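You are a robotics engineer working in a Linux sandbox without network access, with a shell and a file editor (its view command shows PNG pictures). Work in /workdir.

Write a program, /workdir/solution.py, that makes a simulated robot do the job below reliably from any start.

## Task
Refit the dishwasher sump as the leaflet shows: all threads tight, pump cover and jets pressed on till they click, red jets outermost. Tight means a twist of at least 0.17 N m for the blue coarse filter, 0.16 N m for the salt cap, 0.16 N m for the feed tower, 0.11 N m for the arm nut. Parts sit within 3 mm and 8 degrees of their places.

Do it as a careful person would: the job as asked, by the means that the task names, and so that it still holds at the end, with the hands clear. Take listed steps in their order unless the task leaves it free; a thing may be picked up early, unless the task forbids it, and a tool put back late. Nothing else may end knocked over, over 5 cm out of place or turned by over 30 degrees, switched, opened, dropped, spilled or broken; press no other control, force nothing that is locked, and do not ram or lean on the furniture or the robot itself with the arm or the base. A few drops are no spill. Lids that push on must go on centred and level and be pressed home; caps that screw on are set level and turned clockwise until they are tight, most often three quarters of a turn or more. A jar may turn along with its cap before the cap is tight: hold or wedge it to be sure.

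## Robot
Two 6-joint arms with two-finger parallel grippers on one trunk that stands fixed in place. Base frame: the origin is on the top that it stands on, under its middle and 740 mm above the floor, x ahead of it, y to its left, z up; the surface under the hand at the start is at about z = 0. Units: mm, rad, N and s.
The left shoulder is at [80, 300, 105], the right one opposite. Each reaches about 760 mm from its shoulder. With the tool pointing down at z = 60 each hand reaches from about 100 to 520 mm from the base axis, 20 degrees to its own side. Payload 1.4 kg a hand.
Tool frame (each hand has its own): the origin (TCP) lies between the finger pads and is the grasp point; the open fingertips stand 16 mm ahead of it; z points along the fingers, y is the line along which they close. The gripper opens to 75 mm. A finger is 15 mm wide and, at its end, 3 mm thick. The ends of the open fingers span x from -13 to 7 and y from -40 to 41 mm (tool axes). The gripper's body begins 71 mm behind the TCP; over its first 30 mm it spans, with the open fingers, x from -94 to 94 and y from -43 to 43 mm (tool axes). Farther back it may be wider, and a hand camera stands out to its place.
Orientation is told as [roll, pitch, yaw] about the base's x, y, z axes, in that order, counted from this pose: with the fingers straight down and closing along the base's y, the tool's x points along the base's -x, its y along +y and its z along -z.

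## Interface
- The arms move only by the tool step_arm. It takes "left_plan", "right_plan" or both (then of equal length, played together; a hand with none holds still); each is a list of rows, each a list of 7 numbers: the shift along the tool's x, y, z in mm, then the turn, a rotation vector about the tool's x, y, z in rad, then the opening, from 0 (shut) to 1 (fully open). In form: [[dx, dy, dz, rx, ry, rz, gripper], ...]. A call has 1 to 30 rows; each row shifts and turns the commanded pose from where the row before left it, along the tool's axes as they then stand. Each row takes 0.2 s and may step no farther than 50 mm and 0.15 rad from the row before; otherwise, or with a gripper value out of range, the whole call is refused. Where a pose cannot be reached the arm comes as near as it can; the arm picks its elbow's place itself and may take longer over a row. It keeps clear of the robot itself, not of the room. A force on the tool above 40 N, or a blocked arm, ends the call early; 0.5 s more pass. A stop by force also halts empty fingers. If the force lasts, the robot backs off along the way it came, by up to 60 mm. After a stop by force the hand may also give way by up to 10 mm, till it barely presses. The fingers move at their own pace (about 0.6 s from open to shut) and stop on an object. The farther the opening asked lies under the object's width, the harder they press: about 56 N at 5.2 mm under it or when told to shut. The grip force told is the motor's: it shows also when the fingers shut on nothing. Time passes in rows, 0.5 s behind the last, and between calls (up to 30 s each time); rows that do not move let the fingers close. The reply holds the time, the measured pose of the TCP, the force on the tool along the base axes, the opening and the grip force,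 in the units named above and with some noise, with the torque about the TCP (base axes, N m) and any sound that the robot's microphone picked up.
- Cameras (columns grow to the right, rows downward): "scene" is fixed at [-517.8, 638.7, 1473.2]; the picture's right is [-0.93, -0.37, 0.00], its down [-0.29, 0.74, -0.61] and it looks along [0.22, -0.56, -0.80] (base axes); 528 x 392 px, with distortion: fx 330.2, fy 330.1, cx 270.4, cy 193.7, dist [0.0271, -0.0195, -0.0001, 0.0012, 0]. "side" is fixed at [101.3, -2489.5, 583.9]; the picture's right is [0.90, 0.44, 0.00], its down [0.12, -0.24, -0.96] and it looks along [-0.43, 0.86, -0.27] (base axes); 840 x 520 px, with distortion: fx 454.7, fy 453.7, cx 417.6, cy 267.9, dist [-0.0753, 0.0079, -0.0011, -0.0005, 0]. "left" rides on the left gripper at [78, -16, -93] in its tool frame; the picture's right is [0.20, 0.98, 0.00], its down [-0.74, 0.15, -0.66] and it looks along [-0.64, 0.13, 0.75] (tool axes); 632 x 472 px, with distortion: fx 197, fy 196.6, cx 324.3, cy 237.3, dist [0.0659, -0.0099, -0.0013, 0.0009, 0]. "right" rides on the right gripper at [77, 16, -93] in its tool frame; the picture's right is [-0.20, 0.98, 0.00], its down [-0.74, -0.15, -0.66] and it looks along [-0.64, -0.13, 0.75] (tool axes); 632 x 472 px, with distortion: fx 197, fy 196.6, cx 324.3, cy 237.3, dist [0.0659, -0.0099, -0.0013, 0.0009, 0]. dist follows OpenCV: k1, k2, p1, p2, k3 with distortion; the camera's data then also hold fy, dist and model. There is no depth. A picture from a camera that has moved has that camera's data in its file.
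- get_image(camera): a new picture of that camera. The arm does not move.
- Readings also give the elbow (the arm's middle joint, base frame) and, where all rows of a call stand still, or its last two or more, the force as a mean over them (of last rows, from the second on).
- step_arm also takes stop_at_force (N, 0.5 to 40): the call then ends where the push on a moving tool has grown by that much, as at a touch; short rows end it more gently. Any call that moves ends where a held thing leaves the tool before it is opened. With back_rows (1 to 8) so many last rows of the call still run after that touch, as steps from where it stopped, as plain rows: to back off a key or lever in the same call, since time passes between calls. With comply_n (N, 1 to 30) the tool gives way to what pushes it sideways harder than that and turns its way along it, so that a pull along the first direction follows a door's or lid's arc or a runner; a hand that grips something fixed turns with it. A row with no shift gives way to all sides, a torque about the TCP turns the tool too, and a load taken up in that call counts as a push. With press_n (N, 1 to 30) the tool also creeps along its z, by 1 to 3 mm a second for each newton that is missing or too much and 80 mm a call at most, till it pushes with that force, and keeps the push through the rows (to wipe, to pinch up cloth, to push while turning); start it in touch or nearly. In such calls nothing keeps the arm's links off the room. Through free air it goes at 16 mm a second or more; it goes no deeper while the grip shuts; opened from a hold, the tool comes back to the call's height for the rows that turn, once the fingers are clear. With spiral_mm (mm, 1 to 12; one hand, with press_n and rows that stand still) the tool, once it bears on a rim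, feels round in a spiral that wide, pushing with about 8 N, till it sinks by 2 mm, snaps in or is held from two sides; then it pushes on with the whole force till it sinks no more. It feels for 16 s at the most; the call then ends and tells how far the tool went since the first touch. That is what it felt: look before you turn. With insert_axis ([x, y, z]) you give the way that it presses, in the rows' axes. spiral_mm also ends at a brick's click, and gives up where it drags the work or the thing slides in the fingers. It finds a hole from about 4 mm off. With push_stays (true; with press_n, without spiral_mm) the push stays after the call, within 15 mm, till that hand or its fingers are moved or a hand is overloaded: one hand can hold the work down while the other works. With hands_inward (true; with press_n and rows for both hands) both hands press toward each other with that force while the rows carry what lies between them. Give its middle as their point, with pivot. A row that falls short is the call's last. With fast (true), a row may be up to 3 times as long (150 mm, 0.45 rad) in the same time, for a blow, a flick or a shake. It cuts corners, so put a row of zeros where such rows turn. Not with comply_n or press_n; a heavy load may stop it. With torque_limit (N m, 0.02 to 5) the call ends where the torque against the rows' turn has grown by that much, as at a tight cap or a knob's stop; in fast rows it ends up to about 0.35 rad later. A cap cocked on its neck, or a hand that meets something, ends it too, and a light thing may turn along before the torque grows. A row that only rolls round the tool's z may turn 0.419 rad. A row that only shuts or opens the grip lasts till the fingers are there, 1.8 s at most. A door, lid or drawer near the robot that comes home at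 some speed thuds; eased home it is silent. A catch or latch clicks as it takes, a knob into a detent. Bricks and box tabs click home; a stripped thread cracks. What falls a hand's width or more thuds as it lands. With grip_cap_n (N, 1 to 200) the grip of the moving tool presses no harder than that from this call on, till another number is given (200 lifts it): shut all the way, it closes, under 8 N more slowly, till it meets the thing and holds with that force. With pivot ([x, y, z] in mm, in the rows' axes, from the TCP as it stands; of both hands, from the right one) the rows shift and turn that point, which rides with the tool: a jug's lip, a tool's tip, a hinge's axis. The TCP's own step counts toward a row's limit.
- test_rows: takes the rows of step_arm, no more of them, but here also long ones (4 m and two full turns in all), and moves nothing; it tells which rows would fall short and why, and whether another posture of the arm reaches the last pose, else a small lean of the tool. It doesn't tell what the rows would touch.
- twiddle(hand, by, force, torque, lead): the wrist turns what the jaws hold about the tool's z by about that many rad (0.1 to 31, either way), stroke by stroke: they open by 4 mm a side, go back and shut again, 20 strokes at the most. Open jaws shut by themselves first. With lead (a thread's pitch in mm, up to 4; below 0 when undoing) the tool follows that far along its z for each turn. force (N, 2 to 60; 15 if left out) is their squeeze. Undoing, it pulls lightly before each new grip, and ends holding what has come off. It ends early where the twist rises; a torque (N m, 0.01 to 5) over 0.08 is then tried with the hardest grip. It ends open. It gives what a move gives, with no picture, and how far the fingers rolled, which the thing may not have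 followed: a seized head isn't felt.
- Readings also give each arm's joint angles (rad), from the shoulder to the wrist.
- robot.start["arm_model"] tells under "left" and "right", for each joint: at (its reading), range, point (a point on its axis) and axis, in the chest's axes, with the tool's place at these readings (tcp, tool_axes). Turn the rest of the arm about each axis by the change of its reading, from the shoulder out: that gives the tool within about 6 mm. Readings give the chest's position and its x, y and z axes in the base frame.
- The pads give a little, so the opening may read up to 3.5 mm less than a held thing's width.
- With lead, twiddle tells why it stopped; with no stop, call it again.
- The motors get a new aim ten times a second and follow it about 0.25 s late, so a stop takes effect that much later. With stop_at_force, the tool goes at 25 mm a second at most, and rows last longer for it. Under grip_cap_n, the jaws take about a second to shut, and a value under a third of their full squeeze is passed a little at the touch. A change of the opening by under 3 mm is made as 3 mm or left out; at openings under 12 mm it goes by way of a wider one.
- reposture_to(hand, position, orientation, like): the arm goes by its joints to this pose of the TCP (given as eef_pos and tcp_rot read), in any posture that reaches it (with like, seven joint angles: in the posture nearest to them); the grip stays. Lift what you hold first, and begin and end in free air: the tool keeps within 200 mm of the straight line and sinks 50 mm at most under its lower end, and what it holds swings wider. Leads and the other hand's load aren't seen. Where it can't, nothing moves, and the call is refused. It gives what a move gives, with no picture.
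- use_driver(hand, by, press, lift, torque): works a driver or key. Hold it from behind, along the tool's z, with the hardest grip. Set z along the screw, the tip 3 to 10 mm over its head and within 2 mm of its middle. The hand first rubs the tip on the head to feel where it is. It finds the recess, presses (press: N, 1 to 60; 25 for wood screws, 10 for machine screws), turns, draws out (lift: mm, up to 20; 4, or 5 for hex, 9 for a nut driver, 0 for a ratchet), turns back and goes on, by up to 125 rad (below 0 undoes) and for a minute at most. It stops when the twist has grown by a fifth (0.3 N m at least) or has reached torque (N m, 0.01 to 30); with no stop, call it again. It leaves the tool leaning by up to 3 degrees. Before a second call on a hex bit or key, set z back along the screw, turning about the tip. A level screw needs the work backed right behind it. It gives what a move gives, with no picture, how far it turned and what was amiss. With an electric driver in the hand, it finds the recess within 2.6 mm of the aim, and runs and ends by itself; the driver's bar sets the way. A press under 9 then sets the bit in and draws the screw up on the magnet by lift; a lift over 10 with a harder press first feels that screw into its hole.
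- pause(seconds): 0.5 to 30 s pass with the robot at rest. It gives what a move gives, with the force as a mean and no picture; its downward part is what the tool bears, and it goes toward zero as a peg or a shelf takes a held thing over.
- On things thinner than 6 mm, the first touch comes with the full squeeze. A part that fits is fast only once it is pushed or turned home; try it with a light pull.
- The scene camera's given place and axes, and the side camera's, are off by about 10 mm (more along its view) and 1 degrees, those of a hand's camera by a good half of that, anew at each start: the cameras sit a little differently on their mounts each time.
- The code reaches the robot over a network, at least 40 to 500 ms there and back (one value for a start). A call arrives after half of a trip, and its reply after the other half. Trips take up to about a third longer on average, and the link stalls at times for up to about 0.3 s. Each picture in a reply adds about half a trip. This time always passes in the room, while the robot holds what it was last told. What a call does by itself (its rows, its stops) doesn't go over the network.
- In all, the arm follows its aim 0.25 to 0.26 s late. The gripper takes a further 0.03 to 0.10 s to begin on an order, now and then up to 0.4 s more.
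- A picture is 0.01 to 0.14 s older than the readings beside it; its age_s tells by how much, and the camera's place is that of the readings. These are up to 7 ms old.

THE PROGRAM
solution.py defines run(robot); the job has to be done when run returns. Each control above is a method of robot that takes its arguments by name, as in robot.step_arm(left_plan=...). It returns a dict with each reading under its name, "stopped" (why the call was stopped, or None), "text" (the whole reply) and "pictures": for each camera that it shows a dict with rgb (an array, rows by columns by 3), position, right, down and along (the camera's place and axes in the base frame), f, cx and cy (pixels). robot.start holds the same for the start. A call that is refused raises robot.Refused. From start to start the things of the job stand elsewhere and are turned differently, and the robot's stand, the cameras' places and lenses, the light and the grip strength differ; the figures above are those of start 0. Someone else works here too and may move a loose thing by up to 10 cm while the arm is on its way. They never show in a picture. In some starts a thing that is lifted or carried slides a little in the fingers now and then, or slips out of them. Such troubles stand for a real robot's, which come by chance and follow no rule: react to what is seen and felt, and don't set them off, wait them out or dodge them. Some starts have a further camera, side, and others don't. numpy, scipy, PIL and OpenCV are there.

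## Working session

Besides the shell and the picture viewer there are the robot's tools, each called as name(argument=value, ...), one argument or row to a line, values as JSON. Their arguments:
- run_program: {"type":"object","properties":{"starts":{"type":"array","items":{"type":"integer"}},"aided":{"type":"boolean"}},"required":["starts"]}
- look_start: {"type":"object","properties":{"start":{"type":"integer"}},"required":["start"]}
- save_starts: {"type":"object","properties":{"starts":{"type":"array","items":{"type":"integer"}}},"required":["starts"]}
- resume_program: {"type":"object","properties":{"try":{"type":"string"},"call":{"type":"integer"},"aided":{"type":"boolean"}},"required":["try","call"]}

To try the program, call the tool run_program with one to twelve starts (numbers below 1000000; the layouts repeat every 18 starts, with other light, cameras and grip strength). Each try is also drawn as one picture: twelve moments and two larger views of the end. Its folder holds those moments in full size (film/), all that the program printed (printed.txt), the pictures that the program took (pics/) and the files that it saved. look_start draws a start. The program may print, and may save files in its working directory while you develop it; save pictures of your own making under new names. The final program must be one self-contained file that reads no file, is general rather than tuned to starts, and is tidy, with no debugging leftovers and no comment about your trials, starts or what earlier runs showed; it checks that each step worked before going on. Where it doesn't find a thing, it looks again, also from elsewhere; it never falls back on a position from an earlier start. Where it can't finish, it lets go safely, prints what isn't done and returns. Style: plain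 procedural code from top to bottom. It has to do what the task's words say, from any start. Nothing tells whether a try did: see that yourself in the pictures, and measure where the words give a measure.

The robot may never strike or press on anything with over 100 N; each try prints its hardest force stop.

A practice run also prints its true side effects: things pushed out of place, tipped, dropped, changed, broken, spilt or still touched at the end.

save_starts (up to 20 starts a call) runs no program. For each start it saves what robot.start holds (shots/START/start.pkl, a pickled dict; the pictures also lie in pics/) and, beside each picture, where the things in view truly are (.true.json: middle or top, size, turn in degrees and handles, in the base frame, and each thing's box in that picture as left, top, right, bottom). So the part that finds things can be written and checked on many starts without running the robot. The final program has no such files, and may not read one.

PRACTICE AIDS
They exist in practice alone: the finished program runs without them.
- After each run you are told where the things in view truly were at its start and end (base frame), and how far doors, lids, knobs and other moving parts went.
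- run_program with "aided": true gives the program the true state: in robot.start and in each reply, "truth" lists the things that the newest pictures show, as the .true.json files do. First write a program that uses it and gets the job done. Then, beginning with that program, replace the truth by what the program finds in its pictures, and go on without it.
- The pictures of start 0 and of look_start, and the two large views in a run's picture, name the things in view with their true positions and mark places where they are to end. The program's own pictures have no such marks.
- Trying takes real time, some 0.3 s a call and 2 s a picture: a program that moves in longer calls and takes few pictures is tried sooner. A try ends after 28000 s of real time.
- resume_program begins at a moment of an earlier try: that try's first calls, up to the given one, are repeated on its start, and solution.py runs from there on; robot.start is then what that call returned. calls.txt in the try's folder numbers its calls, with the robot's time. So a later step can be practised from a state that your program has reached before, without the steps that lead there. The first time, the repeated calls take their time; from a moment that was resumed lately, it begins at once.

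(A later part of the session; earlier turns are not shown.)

```bash
cd /workdir; cat src/a_geometry.py src/b_shapes.py src/c_vision.py
```

```text
import re
import types

import cv2
import numpy as np
from scipy.spatial.transform import Rotation

# ---------------------------------------------------------------- frames

EX, EY, UP = np.eye(3)
Record = types.SimpleNamespace


def unit(v):
    v = np.asarray(v, float)
    return v / np.maximum(np.linalg.norm(v, axis=-1, keepdims=True), 1e-9)


def norm(v):
    return np.linalg.norm(v, axis=-1)


def turn(w):
    return cv2.Rodrigues(np.asarray(w, float))[0]


def turns(axis, angles):
    """Rotations about a coordinate axis (0, 1 or 2), one for each angle."""
    c, s = np.cos(angles), np.sin(angles)
    i, j = (axis + 1) % 3, (axis + 2) % 3
    R = np.zeros(np.shape(angles) + (3, 3))
    R[..., axis, axis], R[..., i, i], R[..., j, j], R[..., j, i], R[..., i, j] = 1, c, c, s, -s
    return R


def turn_vector(R):
    return Rotation.from_matrix(R).as_rotvec()


def frame(R=np.eye(3), p=(0, 0, 0)):
    R, p = np.asarray(R, float), np.asarray(p, float)
    T = np.zeros(np.broadcast_shapes(R.shape[:-2], p.shape[:-1]) + (4, 4))
    T[..., :3, :3], T[..., :3, 3], T[..., 3, 3] = R, p, 1
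    return T


def inverse(T):
    R = np.swapaxes(T[..., :3, :3], -1, -2)
    return frame(R, -(R @ T[..., :3, 3:])[..., 0])


def apply(T, points):
    points = np.asarray(points, float)
    if T.ndim == 2:
        return points @ T[:3, :3].T + T[:3, 3]
    return points @ np.swapaxes(T[..., :3, :3], -1, -2) + T[..., None, :3, 3]


def shifted(T, d):
    return frame(T[..., :3, :3], T[..., :3, 3] + d)


def nudged(T, d):
    return frame(turn(d[3:]) @ T[:3, :3], T[:3, 3] + d[:3])


def difference(A, B):
    return np.r_[A[:3, 3] - B[:3, 3], turn_vector(A[:3, :3] @ B[:3, :3].T)]


def swung(T, centre, w):
    """The frame turned by the rotation vector w about a point."""
    R = turn(w)
    return frame(R @ T[:3, :3], centre + R @ (T[:3, 3] - centre))


def aligning(a, b):
    """The least rotation vector that takes direction a to direction b."""
    c = np.cross(a, b)
    return unit(c if norm(c) > 1e-9 else np.cross(a, (0.6, 0.8, 0))) * np.arctan2(norm(c), np.dot(a, b))


def angle_between(a, b):
    return float(np.arctan2(norm(np.cross(a, b)), np.dot(a, b)))


# ---------------------------------------------------------------- arm kinematics

SHOULDER, UPPER_ARM, FOREARM, FOREARM_BEND, WRIST = (20., 104.9), 264., 252.24, 0.2402, 74.05
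HAND = np.array([44., 0., 166.2])
JOINT_LOW = np.array([-2.5, -1.5, 0.45, -1.536, -1.535, -2.059])
JOINT_HIGH = np.array([2.5, 2.059, 3.0, 1.536, 1.535, 2.059])


def forward(base, q):
    """Tool frame, joint points and joint axes for joint angles (the last axis of q)."""
    yaw = turns(2, q[..., 0])
    out, side = yaw[..., 0], yaw[..., 1]

    def link(length, angle):
        return length * (np.sin(angle)[..., None] * out + np.cos(angle)[..., None] * UP)

    pitch = q[..., 1] + q[..., 2] + q[..., 3]
    shoulder = base + SHOULDER[0] * out + SHOULDER[1] * UP
    elbow = shoulder + link(UPPER_ARM, q[..., 1])
    wrist = elbow + link(FOREARM, q[..., 1] + q[..., 2] - FOREARM_BEND)
    centre = wrist + link(WRIST, pitch)
    carrier = yaw @ turns(1, pitch)
    R = carrier @ turns(0, q[..., 4]) @ turns(2, q[..., 5])
    points = np.stack([base + 0 * out, shoulder, elbow, wrist, centre, centre], -2)
    axes = np.stack([UP + 0 * out, side, side, side, carrier[..., 0], R[..., 2]], -2)
    return frame(R, centre + R @ HAND), points, axes


def joints_for(base, T):
    """Joint angles for tool frames; beyond the arm's length the elbow angle leaves its range."""
    centre = T[..., :3, 3] - T[..., :3, :3] @ HAND - base
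    yaw = np.arctan2(centre[..., 1], centre[..., 0])
    M = turns(2, -yaw) @ T[..., :3, :3]
    pitch = np.arctan2(M[..., 0, 2], M[..., 2, 2]) % (2 * np.pi)
    r = np.hypot(centre[..., 0], centre[..., 1]) - SHOULDER[0] - WRIST * np.sin(pitch)
    z = centre[..., 2] - SHOULDER[1] - WRIST * np.cos(pitch)
    bend = np.arccos(np.clip((r * r + z * z - UPPER_ARM ** 2 - FOREARM ** 2) / (2 * UPPER_ARM * FOREARM), -1, 1))
    lift = np.arctan2(r, z) - np.arctan2(FOREARM * np.sin(bend), UPPER_ARM + FOREARM * np.cos(bend))
    return np.stack([yaw, lift, bend + FOREARM_BEND, pitch - lift - bend - FOREARM_BEND,
                     -np.arcsin(M[..., 1, 2].clip(-1, 1)), np.arctan2(M[..., 1, 0], M[..., 1, 1])], -1)


def joint_room(q):
    """How far, in rad, the joint nearest to a limit is from it."""
    return np.minimum(q - JOINT_LOW, JOINT_HIGH - q).min(-1)


def tool_frame(p, heading, pitch):
    """A tool that points down, leaning its tip outward along the heading by the pitch."""
    return frame(turns(2, heading) @ turns(1, np.pi - np.asarray(pitch)), p)


def note(job, *a):  # DEV
    if hasattr(job.robot, "note"): job.robot.note(*a)  # DEV


def snap(job, *a):  # DEV
    if hasattr(job.robot, "snap"): job.robot.snap(job, *a)  # DEV
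from a_geometry import *
from scipy.spatial import ConvexHull

# ---------------------------------------------------------------- shapes (mm)


def lathe(profile, x=0., y=0., smooth=()):
    """A turned solid from (radius, height) corners; the smooth ones show no edge."""
    return Record(kind="lathe", profile=np.array(profile, float), at=np.array([x, y, 0.]), smooth=smooth)


def hull(points, edges=()):
    """A convex solid, with the straight edges of it that pictures show."""
    points = np.array(points, float)
    return Record(kind="hull", points=points, at=points.mean(0), edges=np.array(edges, float).reshape(-1, 2, 3),
                  planes=np.unique(ConvexHull(points).equations.round(6), axis=0))


def prism(outline, bottom, top, rims):
    rings = [[(x, y, z) for x, y in outline] for z in (bottom, top)]
    return hull(rings[0] + rings[1], [(rings[k][i - 1], rings[k][i]) for k in rims for i in range(len(outline))])


def rounded(a, b, r):
    return [(sx * (a - r) + r * np.cos(t), sy * (b - r) + r * np.sin(t))
            for k, (sx, sy) in enumerate([(1, 1), (-1, 1), (-1, -1), (1, -1)])
            for t in np.radians(90 * k + np.arange(0, 91, 15))]


def box(low, high):
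    return hull([(x, y, z) for x in (low[0], high[0]) for y in (low[1], high[1]) for z in (low[2], high[2])])


BOARD_TOP, PLATE_TOP = 11., 34.8
FILTER_SEAT, SALT_SEAT, PUMP_SEAT, TOWER_SEAT = (-18.1, 82.1), (36.1, -100.4), (-52.2, -52.4), (22.1, 0.)


def collar(seat, outer, inner, top):
    return lathe([(outer, PLATE_TOP), (outer, top), (inner, top), (inner, PLATE_TOP)], *seat)


def stud(radius, bottom, top, x=0., y=0.):
    return lathe([(radius, bottom), (radius, top), (0, top)], x, y)


SUMP = [prism(rounded(94, 142, 31), BOARD_TOP, 31, [0]), prism(rounded(90.3, 138.3, 27.3), BOARD_TOP, PLATE_TOP, [1]),
        collar(FILTER_SEAT, 26.4, 23.4, 49.6), collar(SALT_SEAT, 21.9, 18.2, 47.8), collar(PUMP_SEAT, 21.9, 19.1, 45.9),
        stud(12.9, PLATE_TOP, 47.5, *TOWER_SEAT), stud(2.9, PLATE_TOP, 52.5, *PUMP_SEAT)]

NIPPLES = (-125.4, -68.2, 68.2, 125.4)
WING = np.array([(12, -17.8), (140, -11.6), (148, -5.5), (148, 5.5), (140, 11.6), (12, 17.8)])
SHAPES = {
    "sieve": [lathe([(27, 0), (52.5, 0), (52.5, 1.8), (29.8, 1.8), (29.8, 15.6), (27, 15.6), (27, 0)], smooth=[6])],
    "strainer": [lathe([(0, 0), (18.2, 0), (18.2, 24.6), (14.8, 24.6), (14.8, 3.8), (0, 3.8)])],
    "impeller": [lathe([(0, 0), (17.1, 0), (17.1, 3.4), (7, 3.4), (7, 26.8), (0, 26.8)])],
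    "fine filter": [lathe([(20, 0), (23.1, 0), (23.1, 7.8), (23.1, 34), (23.1, 41.8), (20, 41.8), (20, 34), (20, 7.8), (20, 0)],
                          smooth=[8])],
    "pump cover": [lathe([(0, 30), (22.3, 30), (22.3, 0), (25.7, 0), (25.7, 30), (24.2, 33.1), (0, 33.1)])],
    "salt cap": [lathe([(0, 27), (22.5, 27), (22.5, 0), (26.5, 0), (26.5, 28.6), (24.6, 31.3), (9.3, 31.3), (0, 31.3)])],
    "coarse filter": [lathe([(0, 0), (19, 0), (19, 41.1), (25.2, 41.1), (25.2, 51.7), (0, 51.7)])],
    "tower": [lathe([(0, 12), (13.1, 12), (13.1, 0), (18.5, 0), (18.5, 15.2), (15.3, 22.9), (15.3, 58.3), (17.1, 58.3),
                     (17.1, 62.4), (8.1, 62.4), (8.1, 103.8), (0, 103.8)], smooth=[1])],
    "ring": [lathe([(8.4, 0), (16.2, 0), (16.2, 8.5), (8.4, 8.5), (8.4, 0)], smooth=[4])],
    "spray arm": [lathe([(8.2, 0), (23.1, 0), (23.1, 18.2), (8.2, 18.2), (8.2, 0)], smooth=[4]),
                  prism(WING, 0, 15.7, [0, 1]), prism(-WING, 0, 15.7, [0, 1])] + [stud(3.8, 15.7, 24.5, x) for x in NIPPLES],
    "nut": [lathe([(0, 15), (8.3, 15), (8.3, 0), (15.3, 0), (15.3, 16.7), (12.3, 20.1), (0, 20.1)])],
    "jet": [lathe([(0, 10), (4.2, 10), (4.2, 0), (7.9, 0), (7.9, 13.4), (4.1, 18), (1.4, 18), (1.4, 12), (0, 12)], smooth=[1, 7])],
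}

# The right hand's fingers in its tool frame, y counted outward from each pad; the left hand is its mirror image.
FINGER_LINES = np.array([
    [(7.8, 2.5, 12.4), (7.9, 7.2, -14.7), (8.3, 24.2, -56.2), (8.6, 23.9, -64.3), (7.2, .3, 12.3), (7, .8, -10),
     (7, 3.1, -50), (7.6, 3.2, -63.6), (-4.8, .1, 11), (-16.2, -.1, -4.3), (-46.6, 2, -37.2)],
    [(8.1, 1.2, 12.1), (8.6, 5.7, -15), (8.3, 21.2, -50.8), (6.6, 23.2, -62.4), (5.6, .1, 14.6), (6.3, 1, -10),
     (6.7, 3.2, -50), (8.2, 3.2, -62.7), (-4.5, -.2, 14.1), (-17.9, 0, -.8), (-48.6, 2.1, -35.3)]])
FINGER_EDGES = [(0, 1), (1, 2), (2, 3), (0, 4), (5, 6), (8, 9), (9, 10)]


def finger_wires(width, mirror):
    edges = []
    for lines, side, extra in zip(FINGER_LINES, (1, -1), ((3, 7), (4, 8))):
        corners = (lines + (0, width / 2, 0)) * (1, side * mirror, 1)
        edges += [corners[[i, j]] for i, j in FINGER_EDGES + [extra]]
    return [Record(kind="wires", edges=np.array(edges), at=np.zeros(3))]


def gripper_solids(width):
    """What of the gripper can hide things from its camera."""
    sections = [(15.5, -6, 0, 3), (-14.7, -29, 0.3, 8), (-54, -70, 2, 25.5), (-70, -80, 2, 25.5)]
    solids = [box((-94, -50, -110), (10, 50, -60))]
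    for side in (1, -1):
        rings = [[(x, side * (y + width / 2), z) for x in (back, 9) for y in (inner, outer)]
                 for z, back, inner, outer in sections]
        solids += [hull(rings[0] + rings[1]), hull(rings[1] + rings[2] + rings[3])]
    return solids
from b_shapes import *

# ---------------------------------------------------------------- pictures


def make_view(picture, T, blockers=()):
    rgb = np.ascontiguousarray(picture["rgb"])
    return Record(rgb=rgb, T=T, blockers=list(blockers), slopes=None, colours=None,
                  f=np.array([picture["f"], picture.get("fy", picture["f"])]), c=np.array([picture["cx"], picture["cy"]]),
                  dist=np.array(picture.get("dist", np.zeros(5)), float),
                  tone=cv2.GaussianBlur(np.log(rgb.astype(np.float32) + 40), (0, 0), 0.6))


def project(view, P):
    X = (np.asarray(P, float) - view.T[:3, 3]) @ view.T[:3, :3]
    depth = np.maximum(X[..., 2], 1e-3)
    x, y = X[..., 0] / depth, X[..., 1] / depth
    r2 = np.minimum(x * x + y * y, 5)
    k1, k2, p1, p2, k3 = view.dist
    s = 1 + r2 * (k1 + r2 * (k2 + r2 * k3))
    uv = np.stack([x * s + 2 * p1 * x * y + p2 * (r2 + 2 * x * x), y * s + p1 * (r2 + 2 * y * y) + 2 * p2 * x * y], -1)
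    return np.where(X[..., 2:] > 5, uv * view.f + view.c, -999.).clip(-999, 1999)


def rays(view, uv):
    K = np.array([[view.f[0], 0, view.c[0]], [0, view.f[1], view.c[1]], [0, 0, 1]])
    xy = cv2.undistortPointsIter(np.asarray(uv, float).reshape(-1, 1, 2), K, view.dist, None, None, (3, 30, 1e-7))
    return unit(np.c_[xy[:, 0], np.ones(len(xy))] @ view.T[:3, :3].T)


def in_picture(view, uv, margin=4):
    height, width = view.rgb.shape[:2]
    return (uv > margin).all(-1) & (uv[..., 0] < width - 1 - margin) & (uv[..., 1] < height - 1 - margin)


def solid_edges(solid, eye, spacing):
    """Points, tangents and outward directions on the creases and outlines of a solid."""
    if solid.kind != "lathe":
        if not len(solid.edges):
            return [np.zeros((0, 3))] * 3
        a, b = solid.edges[:, 0], solid.edges[:, 1]
        ends = np.cumsum(norm(b - a))
        along = np.arange(spacing / 2, ends[-1], spacing * (2 if solid.kind == "hull" else 1))
        i = np.searchsorted(ends, along)
        tangent = unit(b - a)[i]
        P = b[i] - tangent * (ends[i] - along)[:, None]
        return P, tangent, np.cross(tangent, UP) + np.sign(P[:, 2:] - solid.at[2]) * UP
    found, profile, e = [], solid.profile, eye - solid.at
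    normals = unit(np.diff(profile, axis=0))[:, ::-1] * (1, -1)
    for i, (r, z) in enumerate(profile):
        if r > 0 and i not in solid.smooth:
            m = unit(normals[max(i - 1, 0)] + normals[min(i, len(normals) - 1)])
            a = np.linspace(0, 2 * np.pi, int(min(max(6.3 * r / spacing, 14), 90)), endpoint=False)
            u = np.stack([np.cos(a), np.sin(a), 0 * a], 1)
            found.append((solid.at + r * u + z * UP, u[:, [1, 0, 2]] * (-1, 1, 0), m[0] * u + m[1] * UP))
    for (r0, z0), (r1, z1), (nr, nz) in zip(profile, profile[1:], normals):
        c = (r0 - nz / nr * (e[2] - z0)) / max(np.hypot(e[0], e[1]), 1e-6) if nr > 0.3 and abs(z1 - z0) > 1.5 else 1
        if abs(c) < 1:
            for a in np.arctan2(e[1], e[0]) + np.arccos(c) * np.array([1, -1]):
                u = np.array([np.cos(a), np.sin(a), 0])
                A, D = r0 * u + z0 * UP, (r1 - r0) * u + (z1 - z0) * UP
                k = int(np.sqrt(max(D @ D - (D @ unit(e - A)) ** 2, 0)) / spacing + 0.7)
                t = (np.arange(k)[:, None] + 0.5) / max(k, 1)
                found.append((solid.at + A + t * D, 0 * t + unit(D), 0 * t + nr * u + nz * UP))
    return [np.vstack(x) for x in zip(*found)]


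def solid_hides(solid, P, eye):
    """Which of the points the solid hides from the eye."""
    D = eye - P
    if solid.kind == "wires":
        return np.zeros(len(P), bool)
    if solid.kind == "hull":
        rate = D @ solid.planes[:, :3].T
        t = -(P @ solid.planes[:, :3].T + solid.planes[:, 3]) / np.where(rate == 0, 1e-12, rate)
        return np.where(rate < 0, t, 0).max(1).clip(0) < np.where(rate >= 0, t, 1).min(1).clip(None, 1)
    P = P - solid.at
    (r0, z0), (r1, z1) = solid.profile[:-1].T, solid.profile[1:].T
    z1 = np.where(z1 == z0, z0 + 0.01, z1)
    slope = (r1 - r0) / (z1 - z0)
    u, v = r0 + slope * (P[:, 2:] - z0), slope * D[:, 2:]
    a = (D[:, :2] ** 2).sum(1)[:, None] - v * v
    b = (P[:, :2] * D[:, :2]).sum(1)[:, None] - u * v
    square = b * b - a * ((P[:, :2] ** 2).sum(1)[:, None] - u * u)
    t = (-b + np.array([1, -1])[:, None, None] * np.sqrt(np.abs(square))) / (a + 1e-12)
    z = P[:, 2:] + t * D[:, 2:]
    return ((square > 0) & (t > 0) & (t < 1) & ((z - z0) * (z - z1) <= 0)).any((0, 2))


def solid_size(solid):
    """Radius of a ball round the solid's reference point that holds all of it."""
    if solid.kind == "lathe":
        return norm(solid.profile).max()
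    return norm(solid.points - solid.at).max() if solid.kind == "hull" else 0.


def unhidden(P, eye, bodies):
    """Which points no body, a (shape, pose) pair, hides from the eye."""
    seen = np.ones(len(P), bool)
    if not len(P):
        return seen
    middle = P.mean(0)
    spread, way = norm(P - middle).max(), eye - middle
    for shape, T in bodies:
        for solid in shape:
            offset = apply(T, solid.at) - middle
            if norm(offset - way * np.clip(offset @ way / (way @ way), 0, 1)) < spread + solid_size(solid) and seen.any():
                seen[seen] = ~solid_hides(solid, (P[seen] - T[:3, 3]) @ T[:3, :3], (eye - T[:3, 3]) @ T[:3, :3])
    return seen


def visible_edges(view, shape, T, others=(), pixels=3.):
    """Edge points and tangents, in the shape's frame, that the view shows."""
    eye = (view.T[:3, 3] - T[:3, 3]) @ T[:3, :3]
    found = [solid_edges(s, eye, pixels * norm(eye - s.at) / view.f[0]) for s in shape]
    P, tangent, out = [np.vstack(x) for x in zip(*found)]
    seen = in_picture(view, project(view, apply(T, P)))
    lifted = apply(T, P + 0.25 * out + 0.1 * unit(eye - P))
    seen[seen] = unhidden(lifted[seen], view.T[:3, 3], [(shape, T), *view.blockers, *others])
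    return P[seen], tangent[seen]


def edge_geometry(view, T, P, tangent):
    """Picture places and normals of edge points, and how the pose moves them along those normals."""
    W = apply(T, P)
    uv = project(view, W + 0.05 * np.vstack([np.zeros(3), np.eye(3)])[:, None])
    flow = (uv[1:] - uv[0]) / 0.05
    d = unit(np.einsum("kn,kni->ni", T[:3, :3] @ tangent.T, flow))
    n = d[:, ::-1] * (-1, 1)
    G = (flow * n).sum(2).T
    return uv[0], n, np.c_[G, np.cross(W - T[:3, 3], G)]


def edge_profiles(view, uv, n, reach):
    s = np.arange(-reach - 1, reach + 1.01, 0.5)
    grid = (uv[:, None] + s[:, None] * n[:, None]).astype(np.float32)
    tone = cv2.remap(view.tone, grid[..., 0], grid[..., 1], cv2.INTER_LINEAR, borderMode=cv2.BORDER_REPLICATE)
    return norm(tone[:, 2:] - tone[:, :-2])


def strength(slope):
    slope = np.maximum(slope - 0.015, 0)
    return slope / (slope + 0.08)


def nearest_edges(slopes, reach):
    """Offset and weight of the best edge along each profile."""
    s = np.arange(-reach, reach + 0.01, 0.5)
    a, b, c = slopes[:, :-2], slopes[:, 1:-1], slopes[:, 2:]
    offset = s + 0.25 * (a - c) / np.minimum(a - 2 * b + c, -1e-6)
    merit = ((b >= a) & (b > c) & (b > 0.025)) * b ** 0.3 * np.exp(-0.5 * (s / (0.6 * reach)) ** 2)
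    i = np.arange(len(slopes)), merit.argmax(1)
    return np.where(merit[i] > 0, offset[i], 0), (merit[i] > 0) * strength(b[i])


def best_shift(view, uv, n, reach):
    """The shift in the picture that lays most edge points on like-directed edges, and its score."""
    if view.slopes is None:
        gx, gy = [cv2.Sobel(view.tone, -1, a, 1 - a, scale=0.125) for a in (1, 0)]
        xx, xy, yy = (gx * gx).sum(2), (gx * gy).sum(2), (gy * gy).sum(2)
        along = [cv2.sqrt(np.abs(xx * c * c + 2 * xy * c * s + yy * s * s))
                 for c, s in unit(turns(2, np.arange(8) * np.pi / 8)[:, :2, 0]).tolist()]
        clear = [np.maximum(along[k] - along[k - 4] - 0.01, 0) for k in range(8)]
        view.slopes = [np.pad((255 * cv2.GaussianBlur(g / (g + 0.06), (0, 0), 1.2)).astype(np.uint8), 64) for g in clear]
    kinds = np.round(np.arctan2(n[:, 1], n[:, 0]) * 8 / np.pi).astype(int) % 8
    total = np.zeros((2 * reach + 1,) * 2, np.int32)
    for (u, v), k in zip(uv.round().astype(int) + 64 - reach, kinds):
        total += view.slopes[k][v:v + 2 * reach + 1, u:u + 2 * reach + 1]
    v, u = np.unravel_index(total.argmax(), total.shape)
    return np.array([u - reach, v - reach], float), total.max() / 255 / len(uv)


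def search_edges(slopes, J, prior, off, reach, rng):
    """The small motion that puts most edge points on edges, by an annealed random search."""
    merit = strength(slopes) * (0.25 + 0.75 * slopes / (cv2.dilate(slopes, np.ones((1, 5))) + 1e-6)) ** 2
    cov = np.linalg.inv(J.T @ J / len(J) / (0.4 * reach) ** 2 + prior)
    mean, best, rows = np.zeros(6), np.zeros(6), np.arange(len(J)) * merit.shape[1]
    for _ in range(9):
        d = np.vstack([best, mean + rng.standard_normal((200, 6)) @ np.linalg.cholesky(cov).T])
        table = cv2.GaussianBlur(merit, (0, 1), max(0.8, 0.7 * np.sqrt(6 * np.mean((J @ cov) * J))))
        table[:, [0, -1]] = merit.mean()
        at = (d @ J.T * 2 + merit.shape[1] / 2).clip(0, merit.shape[1] - 1).astype(int)
        value = table.ravel()[at + rows].sum(1) - 0.5 * (((d + off) @ prior) * (d + off)).sum(1)
        top = d[np.argsort(-value)[:20]]
        cov, mean, best = 0.3 * cov + 0.7 * np.cov(top.T), top.mean(0), top[0]
    return best


def fit(views, shape, T0, spread, others=(), shift=0, reaches=(4,), start=None, seed=0):
    """The pose near T0 that lays a shape's edges on those of the pictures.

    spread holds the prior's deviations or its information matrix. The score is the mean match, 0 to 1.
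    """
    prior = np.diag(np.asarray(spread, float) ** -2) if np.ndim(spread) == 1 else spread
    T, rng = T0 if start is None else start, np.random.default_rng(seed)
    for stage, reach in [("shift", shift)] * bool(shift) + [("search", r) for r in reaches] + [("polish", 1.5)] * 2:
        edges = [(v, *visible_edges(v, shape, T, others)) for v in views]
        edges = [(v, *edge_geometry(v, T, P, tangent)) for v, P, tangent in edges if len(P) >= 8]
        if not edges:
            return Record(T=T, score=0., count=0, information=0 * prior)
        J, off = np.vstack([e[3] for e in edges]), difference(T, T0)
        if stage == "shift":
            goal = np.concatenate([n @ best_shift(v, uv, n, reach)[0] for v, uv, n, _ in edges])
            T = nudged(T, np.linalg.solve(0.05 * J.T @ J + prior, 0.05 * J.T @ goal - prior @ off))
            continue
        slopes = np.vstack([edge_profiles(v, uv, n, reach) for v, uv, n, _ in edges])
        if stage == "search":
            T = nudged(T, search_edges(slopes, J, prior, off, reach, rng))
            continue
        goal, weight = nearest_edges(slopes, reach)
        d = np.zeros(6)
        for _ in range(4):
            w = weight / (1 + ((goal - J @ d) / 0.6) ** 2)
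            information = (J.T * w) @ J
            d = np.linalg.solve(information + prior, J.T @ (w * goal) - prior @ off)
        T = nudged(T, d)
    match = np.sqrt(weight) * np.exp(-0.5 * ((goal - J @ d) / 0.7) ** 2)
    return Record(T=T, score=float(match.mean()), count=len(J), information=information)
```

```bash
cd /workdir; cat src/d_robot.py src/e_room.py src/f_motion.py
```

```text
from c_vision import *

# ---------------------------------------------------------------- where the hands truly are

# An arm's errors: base shift and turn, joint offsets, sag under gravity, backlash, tool shift and turn,
# and a rest that changes with posture.
BASE, OFFSET, SAG, BACKLASH, TOOL, REST = [slice(6 * i, 6 * i + 6) for i in range(6)]
ERROR_SPREAD = np.r_[20, 20, 6, .012, .012, .04, [.03] * 3, [.045] * 3, 1e-4, .018, .016, .04, .04, .01, [.001] * 6,
                     [1.5] * 3, [.006] * 3, [.45] * 3, [.0023] * 3]
FRICTION_LAG = np.array([.005, .010, .011, .008, .005, .003])
STIFFNESS = np.array([80., 80, 80, 10, 10, 10])


class Unfinished(Exception):
    """The job cannot go on."""


class Setback(Exception):
    """A step went wrong and has to be begun again."""


def read_pose(reply, hand):
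    R = Rotation.from_euler("xyz", reply[hand + "_tcp_rot"]).as_matrix() @ np.diag([-1., 1., -1.])
    return frame(R, reply[hand + "_eef_pos"])


def new_arm(start, hand):
    side = 1 if hand == "left" else -1
    base = np.array([60., 300. * side + start["chest position"][1], 0.])
    q = joints_for(base, read_pose(start, hand))
    return Record(name=hand, side=side, base=base, q=q, aim=q, aim_checks=2, sense=np.zeros(6), opening=75., width=75.,
                  errors=np.zeros(36), cov=np.diag(ERROR_SPREAD ** 2), seen_q=q, mount=None, grey=(.15, -.05),
                  load=None, held=None, force=np.zeros(3), torque=np.zeros(3))


def take_readings(arm, reply):
    q = joints_for(arm.base, read_pose(reply, arm.name))
    arm.sense = np.where(np.abs(q - arm.q) > .004, np.sign(q - arm.q), arm.sense)
    arm.q, arm.width = q, reply[arm.name + "_gripper_width"]
    arm.force, arm.torque = np.array(reply[arm.name + "_wrist_force"]), np.array(reply[arm.name + "_ft_torque"])


def gravity_levers(arm, q):
    T, points, axes = forward(arm.base, q)
    weight = T[..., :3, 3] - T[..., :3, :3] @ (44, 0, 110)
    return (np.cross(weight[..., None, :] - points, -UP) * axes).sum(-1) / 1000


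def joint_errors(arm, q):
    return arm.errors[OFFSET] + arm.errors[SAG] * gravity_levers(arm, q) + arm.errors[BACKLASH] * arm.sense


def end_errors(arm):
    """The base's and the tool's errors as frames."""
    foot = frame(p=arm.base)
    return nudged(foot, arm.errors[BASE]) @ inverse(foot), nudged(np.eye(4), arm.errors[TOOL] + arm.errors[REST])


def true_pose(arm, q=None):
    q = arm.q if q is None else q
    base, tool = end_errors(arm)
    return base @ forward(arm.base, q + joint_errors(arm, q))[0] @ tool


def joints_to(arm, T):
    """The joint readings at which the tool truly is at T."""
    base, tool = end_errors(arm)
    q = joints_for(arm.base, inverse(base) @ T @ inverse(tool))
    return q - joint_errors(arm, q - arm.errors[OFFSET])


def error_jacobian(arm, point, q):
    """How each error shifts and turns the hand, taken at a point."""
    def twists(axes, through):
        return np.vstack([np.cross(axes, point - through).T, axes.T])

    def rigid(R, origin):
        return np.hstack([np.vstack([R, 0 * R]), twists(R.T, origin)])

    T, points, axes = forward(arm.base, q + joint_errors(arm, q))
    joints, tool = twists(axes, points), rigid(T[:3, :3], T[:3, 3])
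    return np.hstack([rigid(np.eye(3), arm.base), joints, joints * gravity_levers(arm, q), joints * arm.sense, tool, tool])


def calibrate_mount(arm, pictures):
    """Finds the camera's place on the hand from the open fingers, which stay sharp in the mean of its pictures."""
    first, pose = pictures[0]
    given = inverse(pose) @ frame(Rotation.from_matrix(np.array([first[k] for k in ("right", "down", "along")]).T).as_matrix(),
                                  first["position"])
    view = make_view({**first, "rgb": np.mean([p["rgb"] for p, _ in pictures], 0)}, np.eye(4))
    fingers, T0 = finger_wires(75, -arm.side), inverse(given)
    lever = np.eye(6)
    lever[:3, 3:] = np.cross(np.eye(3), -T0[:3, 3]).T
    prior = lever.T @ np.diag(np.r_[[6.] * 3, [.01] * 3] ** -2) @ lever
    best = max((fit([view], fingers, T0, prior, shift=shift, reaches=reaches, seed=seed)
                for seed in range(3) for shift, reaches in ((0, (18, 10, 5, 3)), (30, (12, 6, 3)))), key=lambda f: f.score)
    arm.mount = inverse(best.T)
    return best.score


def locate_view(job, arm, view, learn=True):
    """Sets a view's place from the sump in it, and learns the arm's errors and the sump's drift from that."""
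    kept = np.ones(36)
    kept[REST] = np.exp(-norm(arm.q - arm.seen_q) ** 2 / 0.3 ** 2) * 0.9
    arm.errors, arm.seen_q = arm.errors * kept, arm.q
    arm.cov = arm.cov * np.outer(kept, kept) + np.diag((1 - kept ** 2) * ERROR_SPREAD ** 2)
    place_view(arm, view)
    H = -error_jacobian(arm, job.sump[:3, 3], arm.q)
    cov = H @ arm.cov @ H.T + job.drift
    G = error_jacobian(arm, view.T[:3, 3], arm.q)
    doubt = np.sqrt(np.diag(G @ arm.cov @ G.T + job.drift))
    pixels = view.f[0] * (norm(doubt[3:]) + norm(doubt[:3]) / 250)
    shift, reaches = (40, (14, 8, 4)) if pixels > 25 else (16, (8, 4)) if pixels > 7 else (0, (4,))
    prior = np.linalg.inv(2 * cov)
    found = fit([view], SUMP, job.sump, prior, bodies(job), shift, reaches)
    if found.count < 80 or found.score < 0.45:
        return found
    information = 0.15 * found.information
    share = np.linalg.inv(np.eye(6) + information @ cov)
    pull = share @ (0.15 * (found.information + prior) @ difference(found.T, job.sump))
    arm.errors = arm.errors + arm.cov @ H.T @ pull
    move_sump(job, nudged(job.sump, job.drift @ pull))
    if learn:
        arm.cov = arm.cov - arm.cov @ H.T @ share @ information @ H @ arm.cov
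        job.drift = job.drift - job.drift @ share @ information @ job.drift
    place_view(arm, view)
    return found


def move_sump(job, T):
    for part in job.parts:
        if part.seated:
            part.T = T @ inverse(job.sump) @ part.T
    job.sump = T


def allow_drift(job, distance):
    """The sump stands loose on its board, so it may have slid this far."""
    job.drift = job.drift + np.diag([1, 1, 0, 0, 0, 1e-4]) * distance ** 2


def place_view(arm, view):
    view.arm, view.q, view.tool = arm, arm.q, true_pose(arm)
    view.T, view.blockers = view.tool @ arm.mount, [(gripper_solids(arm.width), view.tool)]


def bodies(job, without=None):
    """Shapes and poses of the parts whose places are known."""
    return [(part.shape, part.T) for part in job.parts if part.T is not None and part is not without]


def find_sump(job, views):
    """Tries places all along the bench against all views, then fits the best."""
    def merit(view, T):
        P, tangent = visible_edges(view, SUMP, T, pixels=5.)
        return len(P) * max(best_shift(view, *edge_geometry(view, T, P, tangent)[:2], 24)[1] - 0.25, 0) if len(P) > 50 else 0

    places = [frame(p=(x, y, 0)) for x in (350, 410) for y in range(-160, 361, 40)]
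    merits = np.array([[merit(view, T) for view in views] for T in places])
    tries = []
    for i in np.argsort(-merits.sum(1))[:3]:
        for k in np.argsort(-merits[i])[:2]:
            view = views[k]
            found = fit([view], SUMP, places[i], [40, 40, 15, .06, .06, .08], shift=30, reaches=(14, 8, 4))
            tries.append(((found.score - 0.35) * found.count, found, view))
    value, found, view = max(tries, key=lambda t: t[0])
    if found.score < 0.45:
        return None
    eye = view.T[:3, 3]
    job.sump = job.board = frame(p=swung(found.T, eye, turn_vector(found.T[:3, :3].T))[:3, 3] * (1, 1, 0))
    return found
from d_robot import *

# ---------------------------------------------------------------- keeping clear

BOARD = box((-190, -420, -5), (106, 420, BOARD_TOP))
PEG = stud(14, BOARD_TOP, 21, -147, 235)
LEAFLET = hull([(x, y, z) for y in (-275, 275) for x, z in ((135, 0), (300, 265), (400, 265), (400, 0))])
TOWEL = box((-190, -700, 0), (130, -505, 85))
POSTS = [stud(60, 0, 60), stud(30, 0, 900), stud(55, 0, 150, 60, 300), stud(55, 0, 150, 60, -300)]


def fixtures(job):
    return [(SUMP, job.sump), ([BOARD, PEG, LEAFLET, TOWEL], job.board), (POSTS, np.eye(4))]


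def solid_distance(solid, P):
    """A lower bound on the distance of points from a solid whose hollows are filled; below 0 inside."""
    if solid.kind == "hull":
        return (P @ solid.planes[:, :3].T + solid.planes[:, 3]).max(-1)
    r, z = np.hypot(P[:, 0] - solid.at[0], P[:, 1] - solid.at[1]), P[:, 2]
    return np.min([np.maximum(r - max(r0, r1), np.maximum(z0 - z, z - z1))
                   for (r0, z0), (r1, z1) in zip(solid.profile, solid.profile[1:]) if z1 > z0], 0)


def clearance(P, radii, obstacles, floor=True):
    """For each set of balls, its least distance from the obstacles, told up to 25 mm."""
    flat, radii = P.reshape(-1, 3), np.broadcast_to(radii, P.shape[:-1]).ravel()
    least = np.minimum(flat[:, 2] - radii, 25) if floor else np.full(len(flat), 25.)
    order = np.argsort(flat[:, 1])
    across, margin = flat[order, 1], 25 + radii.max(initial=0)
    for shape, T in obstacles:
        for solid in shape:
            corners = apply(T, outline_points([solid]))
            low, high = corners.min(0) - margin, corners.max(0) + margin
            near = order[np.searchsorted(across, low[1]):np.searchsorted(across, high[1])]
            near = near[((flat[near] > low) & (flat[near] < high)).all(1)]
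            distance = solid_distance(solid, (flat[near] - T[:3, 3]) @ T[:3, :3])
            least[near] = np.minimum(least[near], distance - radii[near])
    return least.reshape(P.shape[:-1]).min(-1)


def outline_points(shape, count=12):
    """Points whose convex hull is about that of the shape."""
    ring = turns(2, np.arange(count) * 2 * np.pi / count)[:, :, 0]
    return np.vstack([s.points if s.kind == "hull" else
                      np.vstack([s.at + r * ring + z * UP for r, z in s.profile if r > 0]) for s in shape])


def hand_balls(arm, width):
    """Balls, in the tool frame, that stand for the fingers, the gripper's body, the camera and the wrist."""
    balls = []
    for z, back, thick in [(15.5, -5, 2.6), (9, -9, 3.6), (2, -15, 4.8), (-6, -21, 6), (-15, -29, 7.5), (-27, -41, 13),
                           (-40, -54, 18.5), (-54, -70, 24.5)]:
        for x in np.linspace(7.5, back, 2 + int((7.5 - back) / 16)):
            balls += [(x, side * (width / 2 + y), z, 0.02 * (15.5 - z)) for side in (1, -1) for y in (0, thick)]
    half = max(43, width / 2 + 25) - 8
    balls += [(x, y, -71 if x < -50 else -68, 11) for x in np.linspace(-86, 0, 6) for y in np.linspace(-half, half, 5)]
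    balls += [(x, -16 * arm.side + y, z, 13) for x, z in ((85, -85), (65, -104), (92, -106), (35, -115)) for y in (-13, 13)]
    balls += [(-44, 0, z, 40) for z in (-105, -140, -175, -210)]
    balls = np.array(balls)
    return balls[:, :3], balls[:, 3]


def self_clearance(arm, q, T):
    """Distance of the hand from its own upper arm and foot, the beam that carries the arms, and the trunk."""
    balls = np.array([(10, 25, 3, 13), (10, -25, 3, 13), (82, -16 * arm.side, -130, 18), (-44, 0, -130, 40), (-44, 0, -215, 40)]
                     + [(x, y, -64, 17) for x in (-85, -2) for y in (-53, 53)])
    P, points = apply(T, balls[:, :3]), forward(arm.base, q)[1]
    least = norm(np.maximum(np.abs(P) - (45, 402, 55), 0))
    for a, b, radius in ((points[..., 1:2, :], points[..., 2:3, :], 47), (arm.base, arm.base + 64 * UP, 59), (0 * UP, 900 * UP, 20)):
        t = (((P - a) * (b - a)).sum(-1) / ((b - a) ** 2).sum(-1)).clip(0, 1)
        least = np.minimum(least, norm(P - a - t[..., None] * (b - a)) - radius)
    return (least - balls[:, 3]).min(-1)


def ease(arm, T):
    """How far tool poses are from the arm's limits, in rad; below 0 where it cannot take them."""
    q = joints_to(arm, T)
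    return np.minimum(joint_room(q), 0.03 + self_clearance(arm, q, T) / 100)
from e_room import *

# ---------------------------------------------------------------- moving


def send(job, arm, aims, **options):
    """Plays commanded joint angles as rows, and returns the last reply."""
    for first in range(0, len(aims), 30):
        chunk = np.vstack([arm.aim, aims[first:first + 30]])
        poses = forward(arm.base, chunk)[0]
        steps = inverse(poses[:-1]) @ poses[1:]
        rows = np.c_[steps[:, :3, 3], turn_vector(steps[:, :3, :3]), np.full(len(steps), arm.opening / 75)]
        reply = job.robot.step_arm(**{arm.name + "_plan": rows.round(6).tolist()}, **options)
        take_readings(arm, reply)
        arm.aim = chunk[-1]
        job.clicks += len(re.findall(r"heard:.*(snap|click)", reply["text"]))
        reply["short"] = "out of reach" in reply["text"]
        if "on the row's line" in reply["text"]:
            along = in_steps(arm, chunk, 2)
            arm.aim = along[norm(along - arm.q).argmin()]
        elif reply["stopped"] or reply["short"]:
            arm.aim, arm.aim_checks = arm.q, 0
        if reply["stopped"] or reply["short"]:
            break
    if arm.load:
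        arm.load.T = true_pose(arm) @ arm.held
        if arm.opening == 0 and arm.width < 5:
            raise Setback("it slipped out of the fingers")
    return reply


def in_steps(arm, qs, pace):
    """Cuts a path of joint angles into rows of about even length."""
    fine = np.vstack([np.linspace(a, b, 12)[:-1] for a, b in zip(qs, qs[1:])] + [qs[-1]])
    poses = forward(arm.base, fine)[0]
    steps = inverse(poses[:-1]) @ poses[1:]
    effort = np.r_[0, np.cumsum(np.maximum(norm(steps[:, :3, 3]), 350 * norm(turn_vector(steps[:, :3, :3]))) + 1e-6)]
    at = np.linspace(0, effort[-1], int(effort[-1] / pace) + 2)
    return np.stack([np.interp(at, effort, fine[:, j]) for j in range(6)], 1)


def follow(job, arm, qs, pace=36, down=None, **options):
    """Moves through joint readings, leading each joint by its friction lag.

    With down, the hand is in touch and bears down with that many newtons. In free air, the miss at the end
    corrects what is taken to be the commanded pose.
    """
    path = in_steps(arm, [arm.q, *np.clip(qs, JOINT_LOW + 0.02, JOINT_HIGH - 0.02)], pace)
    aims = path[1:] + FRICTION_LAG * np.tanh(np.diff(path, axis=0) * min(len(path) - 1, 4) / 0.005)
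    if down:
        T, points, axes = forward(arm.base, path[1:])
        levers = apply(T, [arm.held[:3, 3] if arm.load else 14 * UP]) - points
        aims = aims - np.cross(axes, levers)[..., 2] * down / 1000 / STIFFNESS
    aims = np.vstack([in_steps(arm, [a, b], 46)[1:] for a, b in zip([arm.aim, *aims], aims)])
    reply = send(job, arm, aims, **options)
    if down is None and not (reply["stopped"] or reply["short"]):
        arm.aim_checks += 1
        arm.aim = arm.aim + (arm.q - path[-1]).clip(-.06, .06) * max(1 / arm.aim_checks, 0.35)
    return reply


def line(arm, A, B):
    """Joint readings along the straight way between two tool poses."""
    d = difference(B, A)
    count = int(max(norm(d[:3]) / 15, norm(d[3:]) / 0.08)) + 1
    return list(joints_to(arm, np.array([nudged(A, d * (i + 1) / count) for i in range(count)])))


def glide(job, arm, T, pace=20, down=None):
    return follow(job, arm, line(arm, true_pose(arm), T), pace, down)


def settle(job, arm, T, point, tolerance, tries=4):
    """Corrects the pose until a point of the tool frame is within the tolerance, sideways, of where T has it."""
    for _ in range(tries):
        now = true_pose(arm)
        miss = (apply(now, point) - apply(T, point)) * (1, 1, 0.4)
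        if norm(miss) < tolerance and norm(difference(now, T)[3:]) < 0.03:
            break
        glide(job, arm, T)


def set_grip(job, arm, opening):
    arm.opening = float(np.clip(opening, 0, 75))
    send(job, arm, [arm.aim] * 2)


def take_picture(job, arm):
    return job.robot.get_image(camera=arm.name)["pictures"][arm.name]


def look(job, arm):
    """A picture from a hand, placed by the sump; if that isn't where it was, it is sought further out."""
    view, drift = make_view(take_picture(job, arm), np.eye(4)), job.drift
    for slide in (0, 6, 25):
        allow_drift(job, slide)
        found = locate_view(job, arm, view)
        note(job, "    sump", slide, found.count, found.score, difference(job.sump, job.board)[[0, 1, 5]] * (1, 1, 57.3))
        if found.count < 250 or found.score >= 0.45:
            return view
    job.drift = drift
    return view


def polar_pose(arm, bearing, radius, height, pitch):
    """A pose round the arm's base; bearings, in degrees, count away from the other arm."""
    heading = np.radians(bearing) * arm.side
    return tool_frame(arm.base + (radius * np.cos(heading), radius * np.sin(heading), height), heading, np.radians(pitch))


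SURVEY = [(0, 280, 240, 20), (-40, 280, 240, 20), (-65, 200, 185, 5), (-15, 160, 175, 5), (40, 160, 175, 5), (45, 280, 240, 20)]


def survey(job):
    """Looks over the bench with both hands, and from that learns their cameras' places and their errors."""
    shots = []
    for arm in job.arms.values():
        for place in SURVEY:
            follow(job, arm, [joints_to(arm, polar_pose(arm, *place))])
            shots.append((arm, arm.q, arm.sense, take_picture(job, arm)))
        calibrate_mount(arm, [(picture, forward(arm.base, q)[0]) for a, q, _, picture in shots if a is arm])
    views = [make_view(picture, np.eye(4)) for *_, picture in shots]

    def at_shot(i):
        arm, arm.q, arm.sense, _ = shots[i]
        return arm

    for i, view in enumerate(views):
        place_view(at_shot(i), view)
    if find_sump(job, views) is None:
        raise Unfinished("the sump was not found")
    for i in sorted(range(len(views)), key=lambda i: -len(visible_edges(views[i], SUMP, job.sump)[0])):
        locate_view(job, at_shot(i), views[i])
    for i, view in enumerate(views):
        locate_view(job, at_shot(i), view, learn=False)
        view.slopes = None
    return views
```

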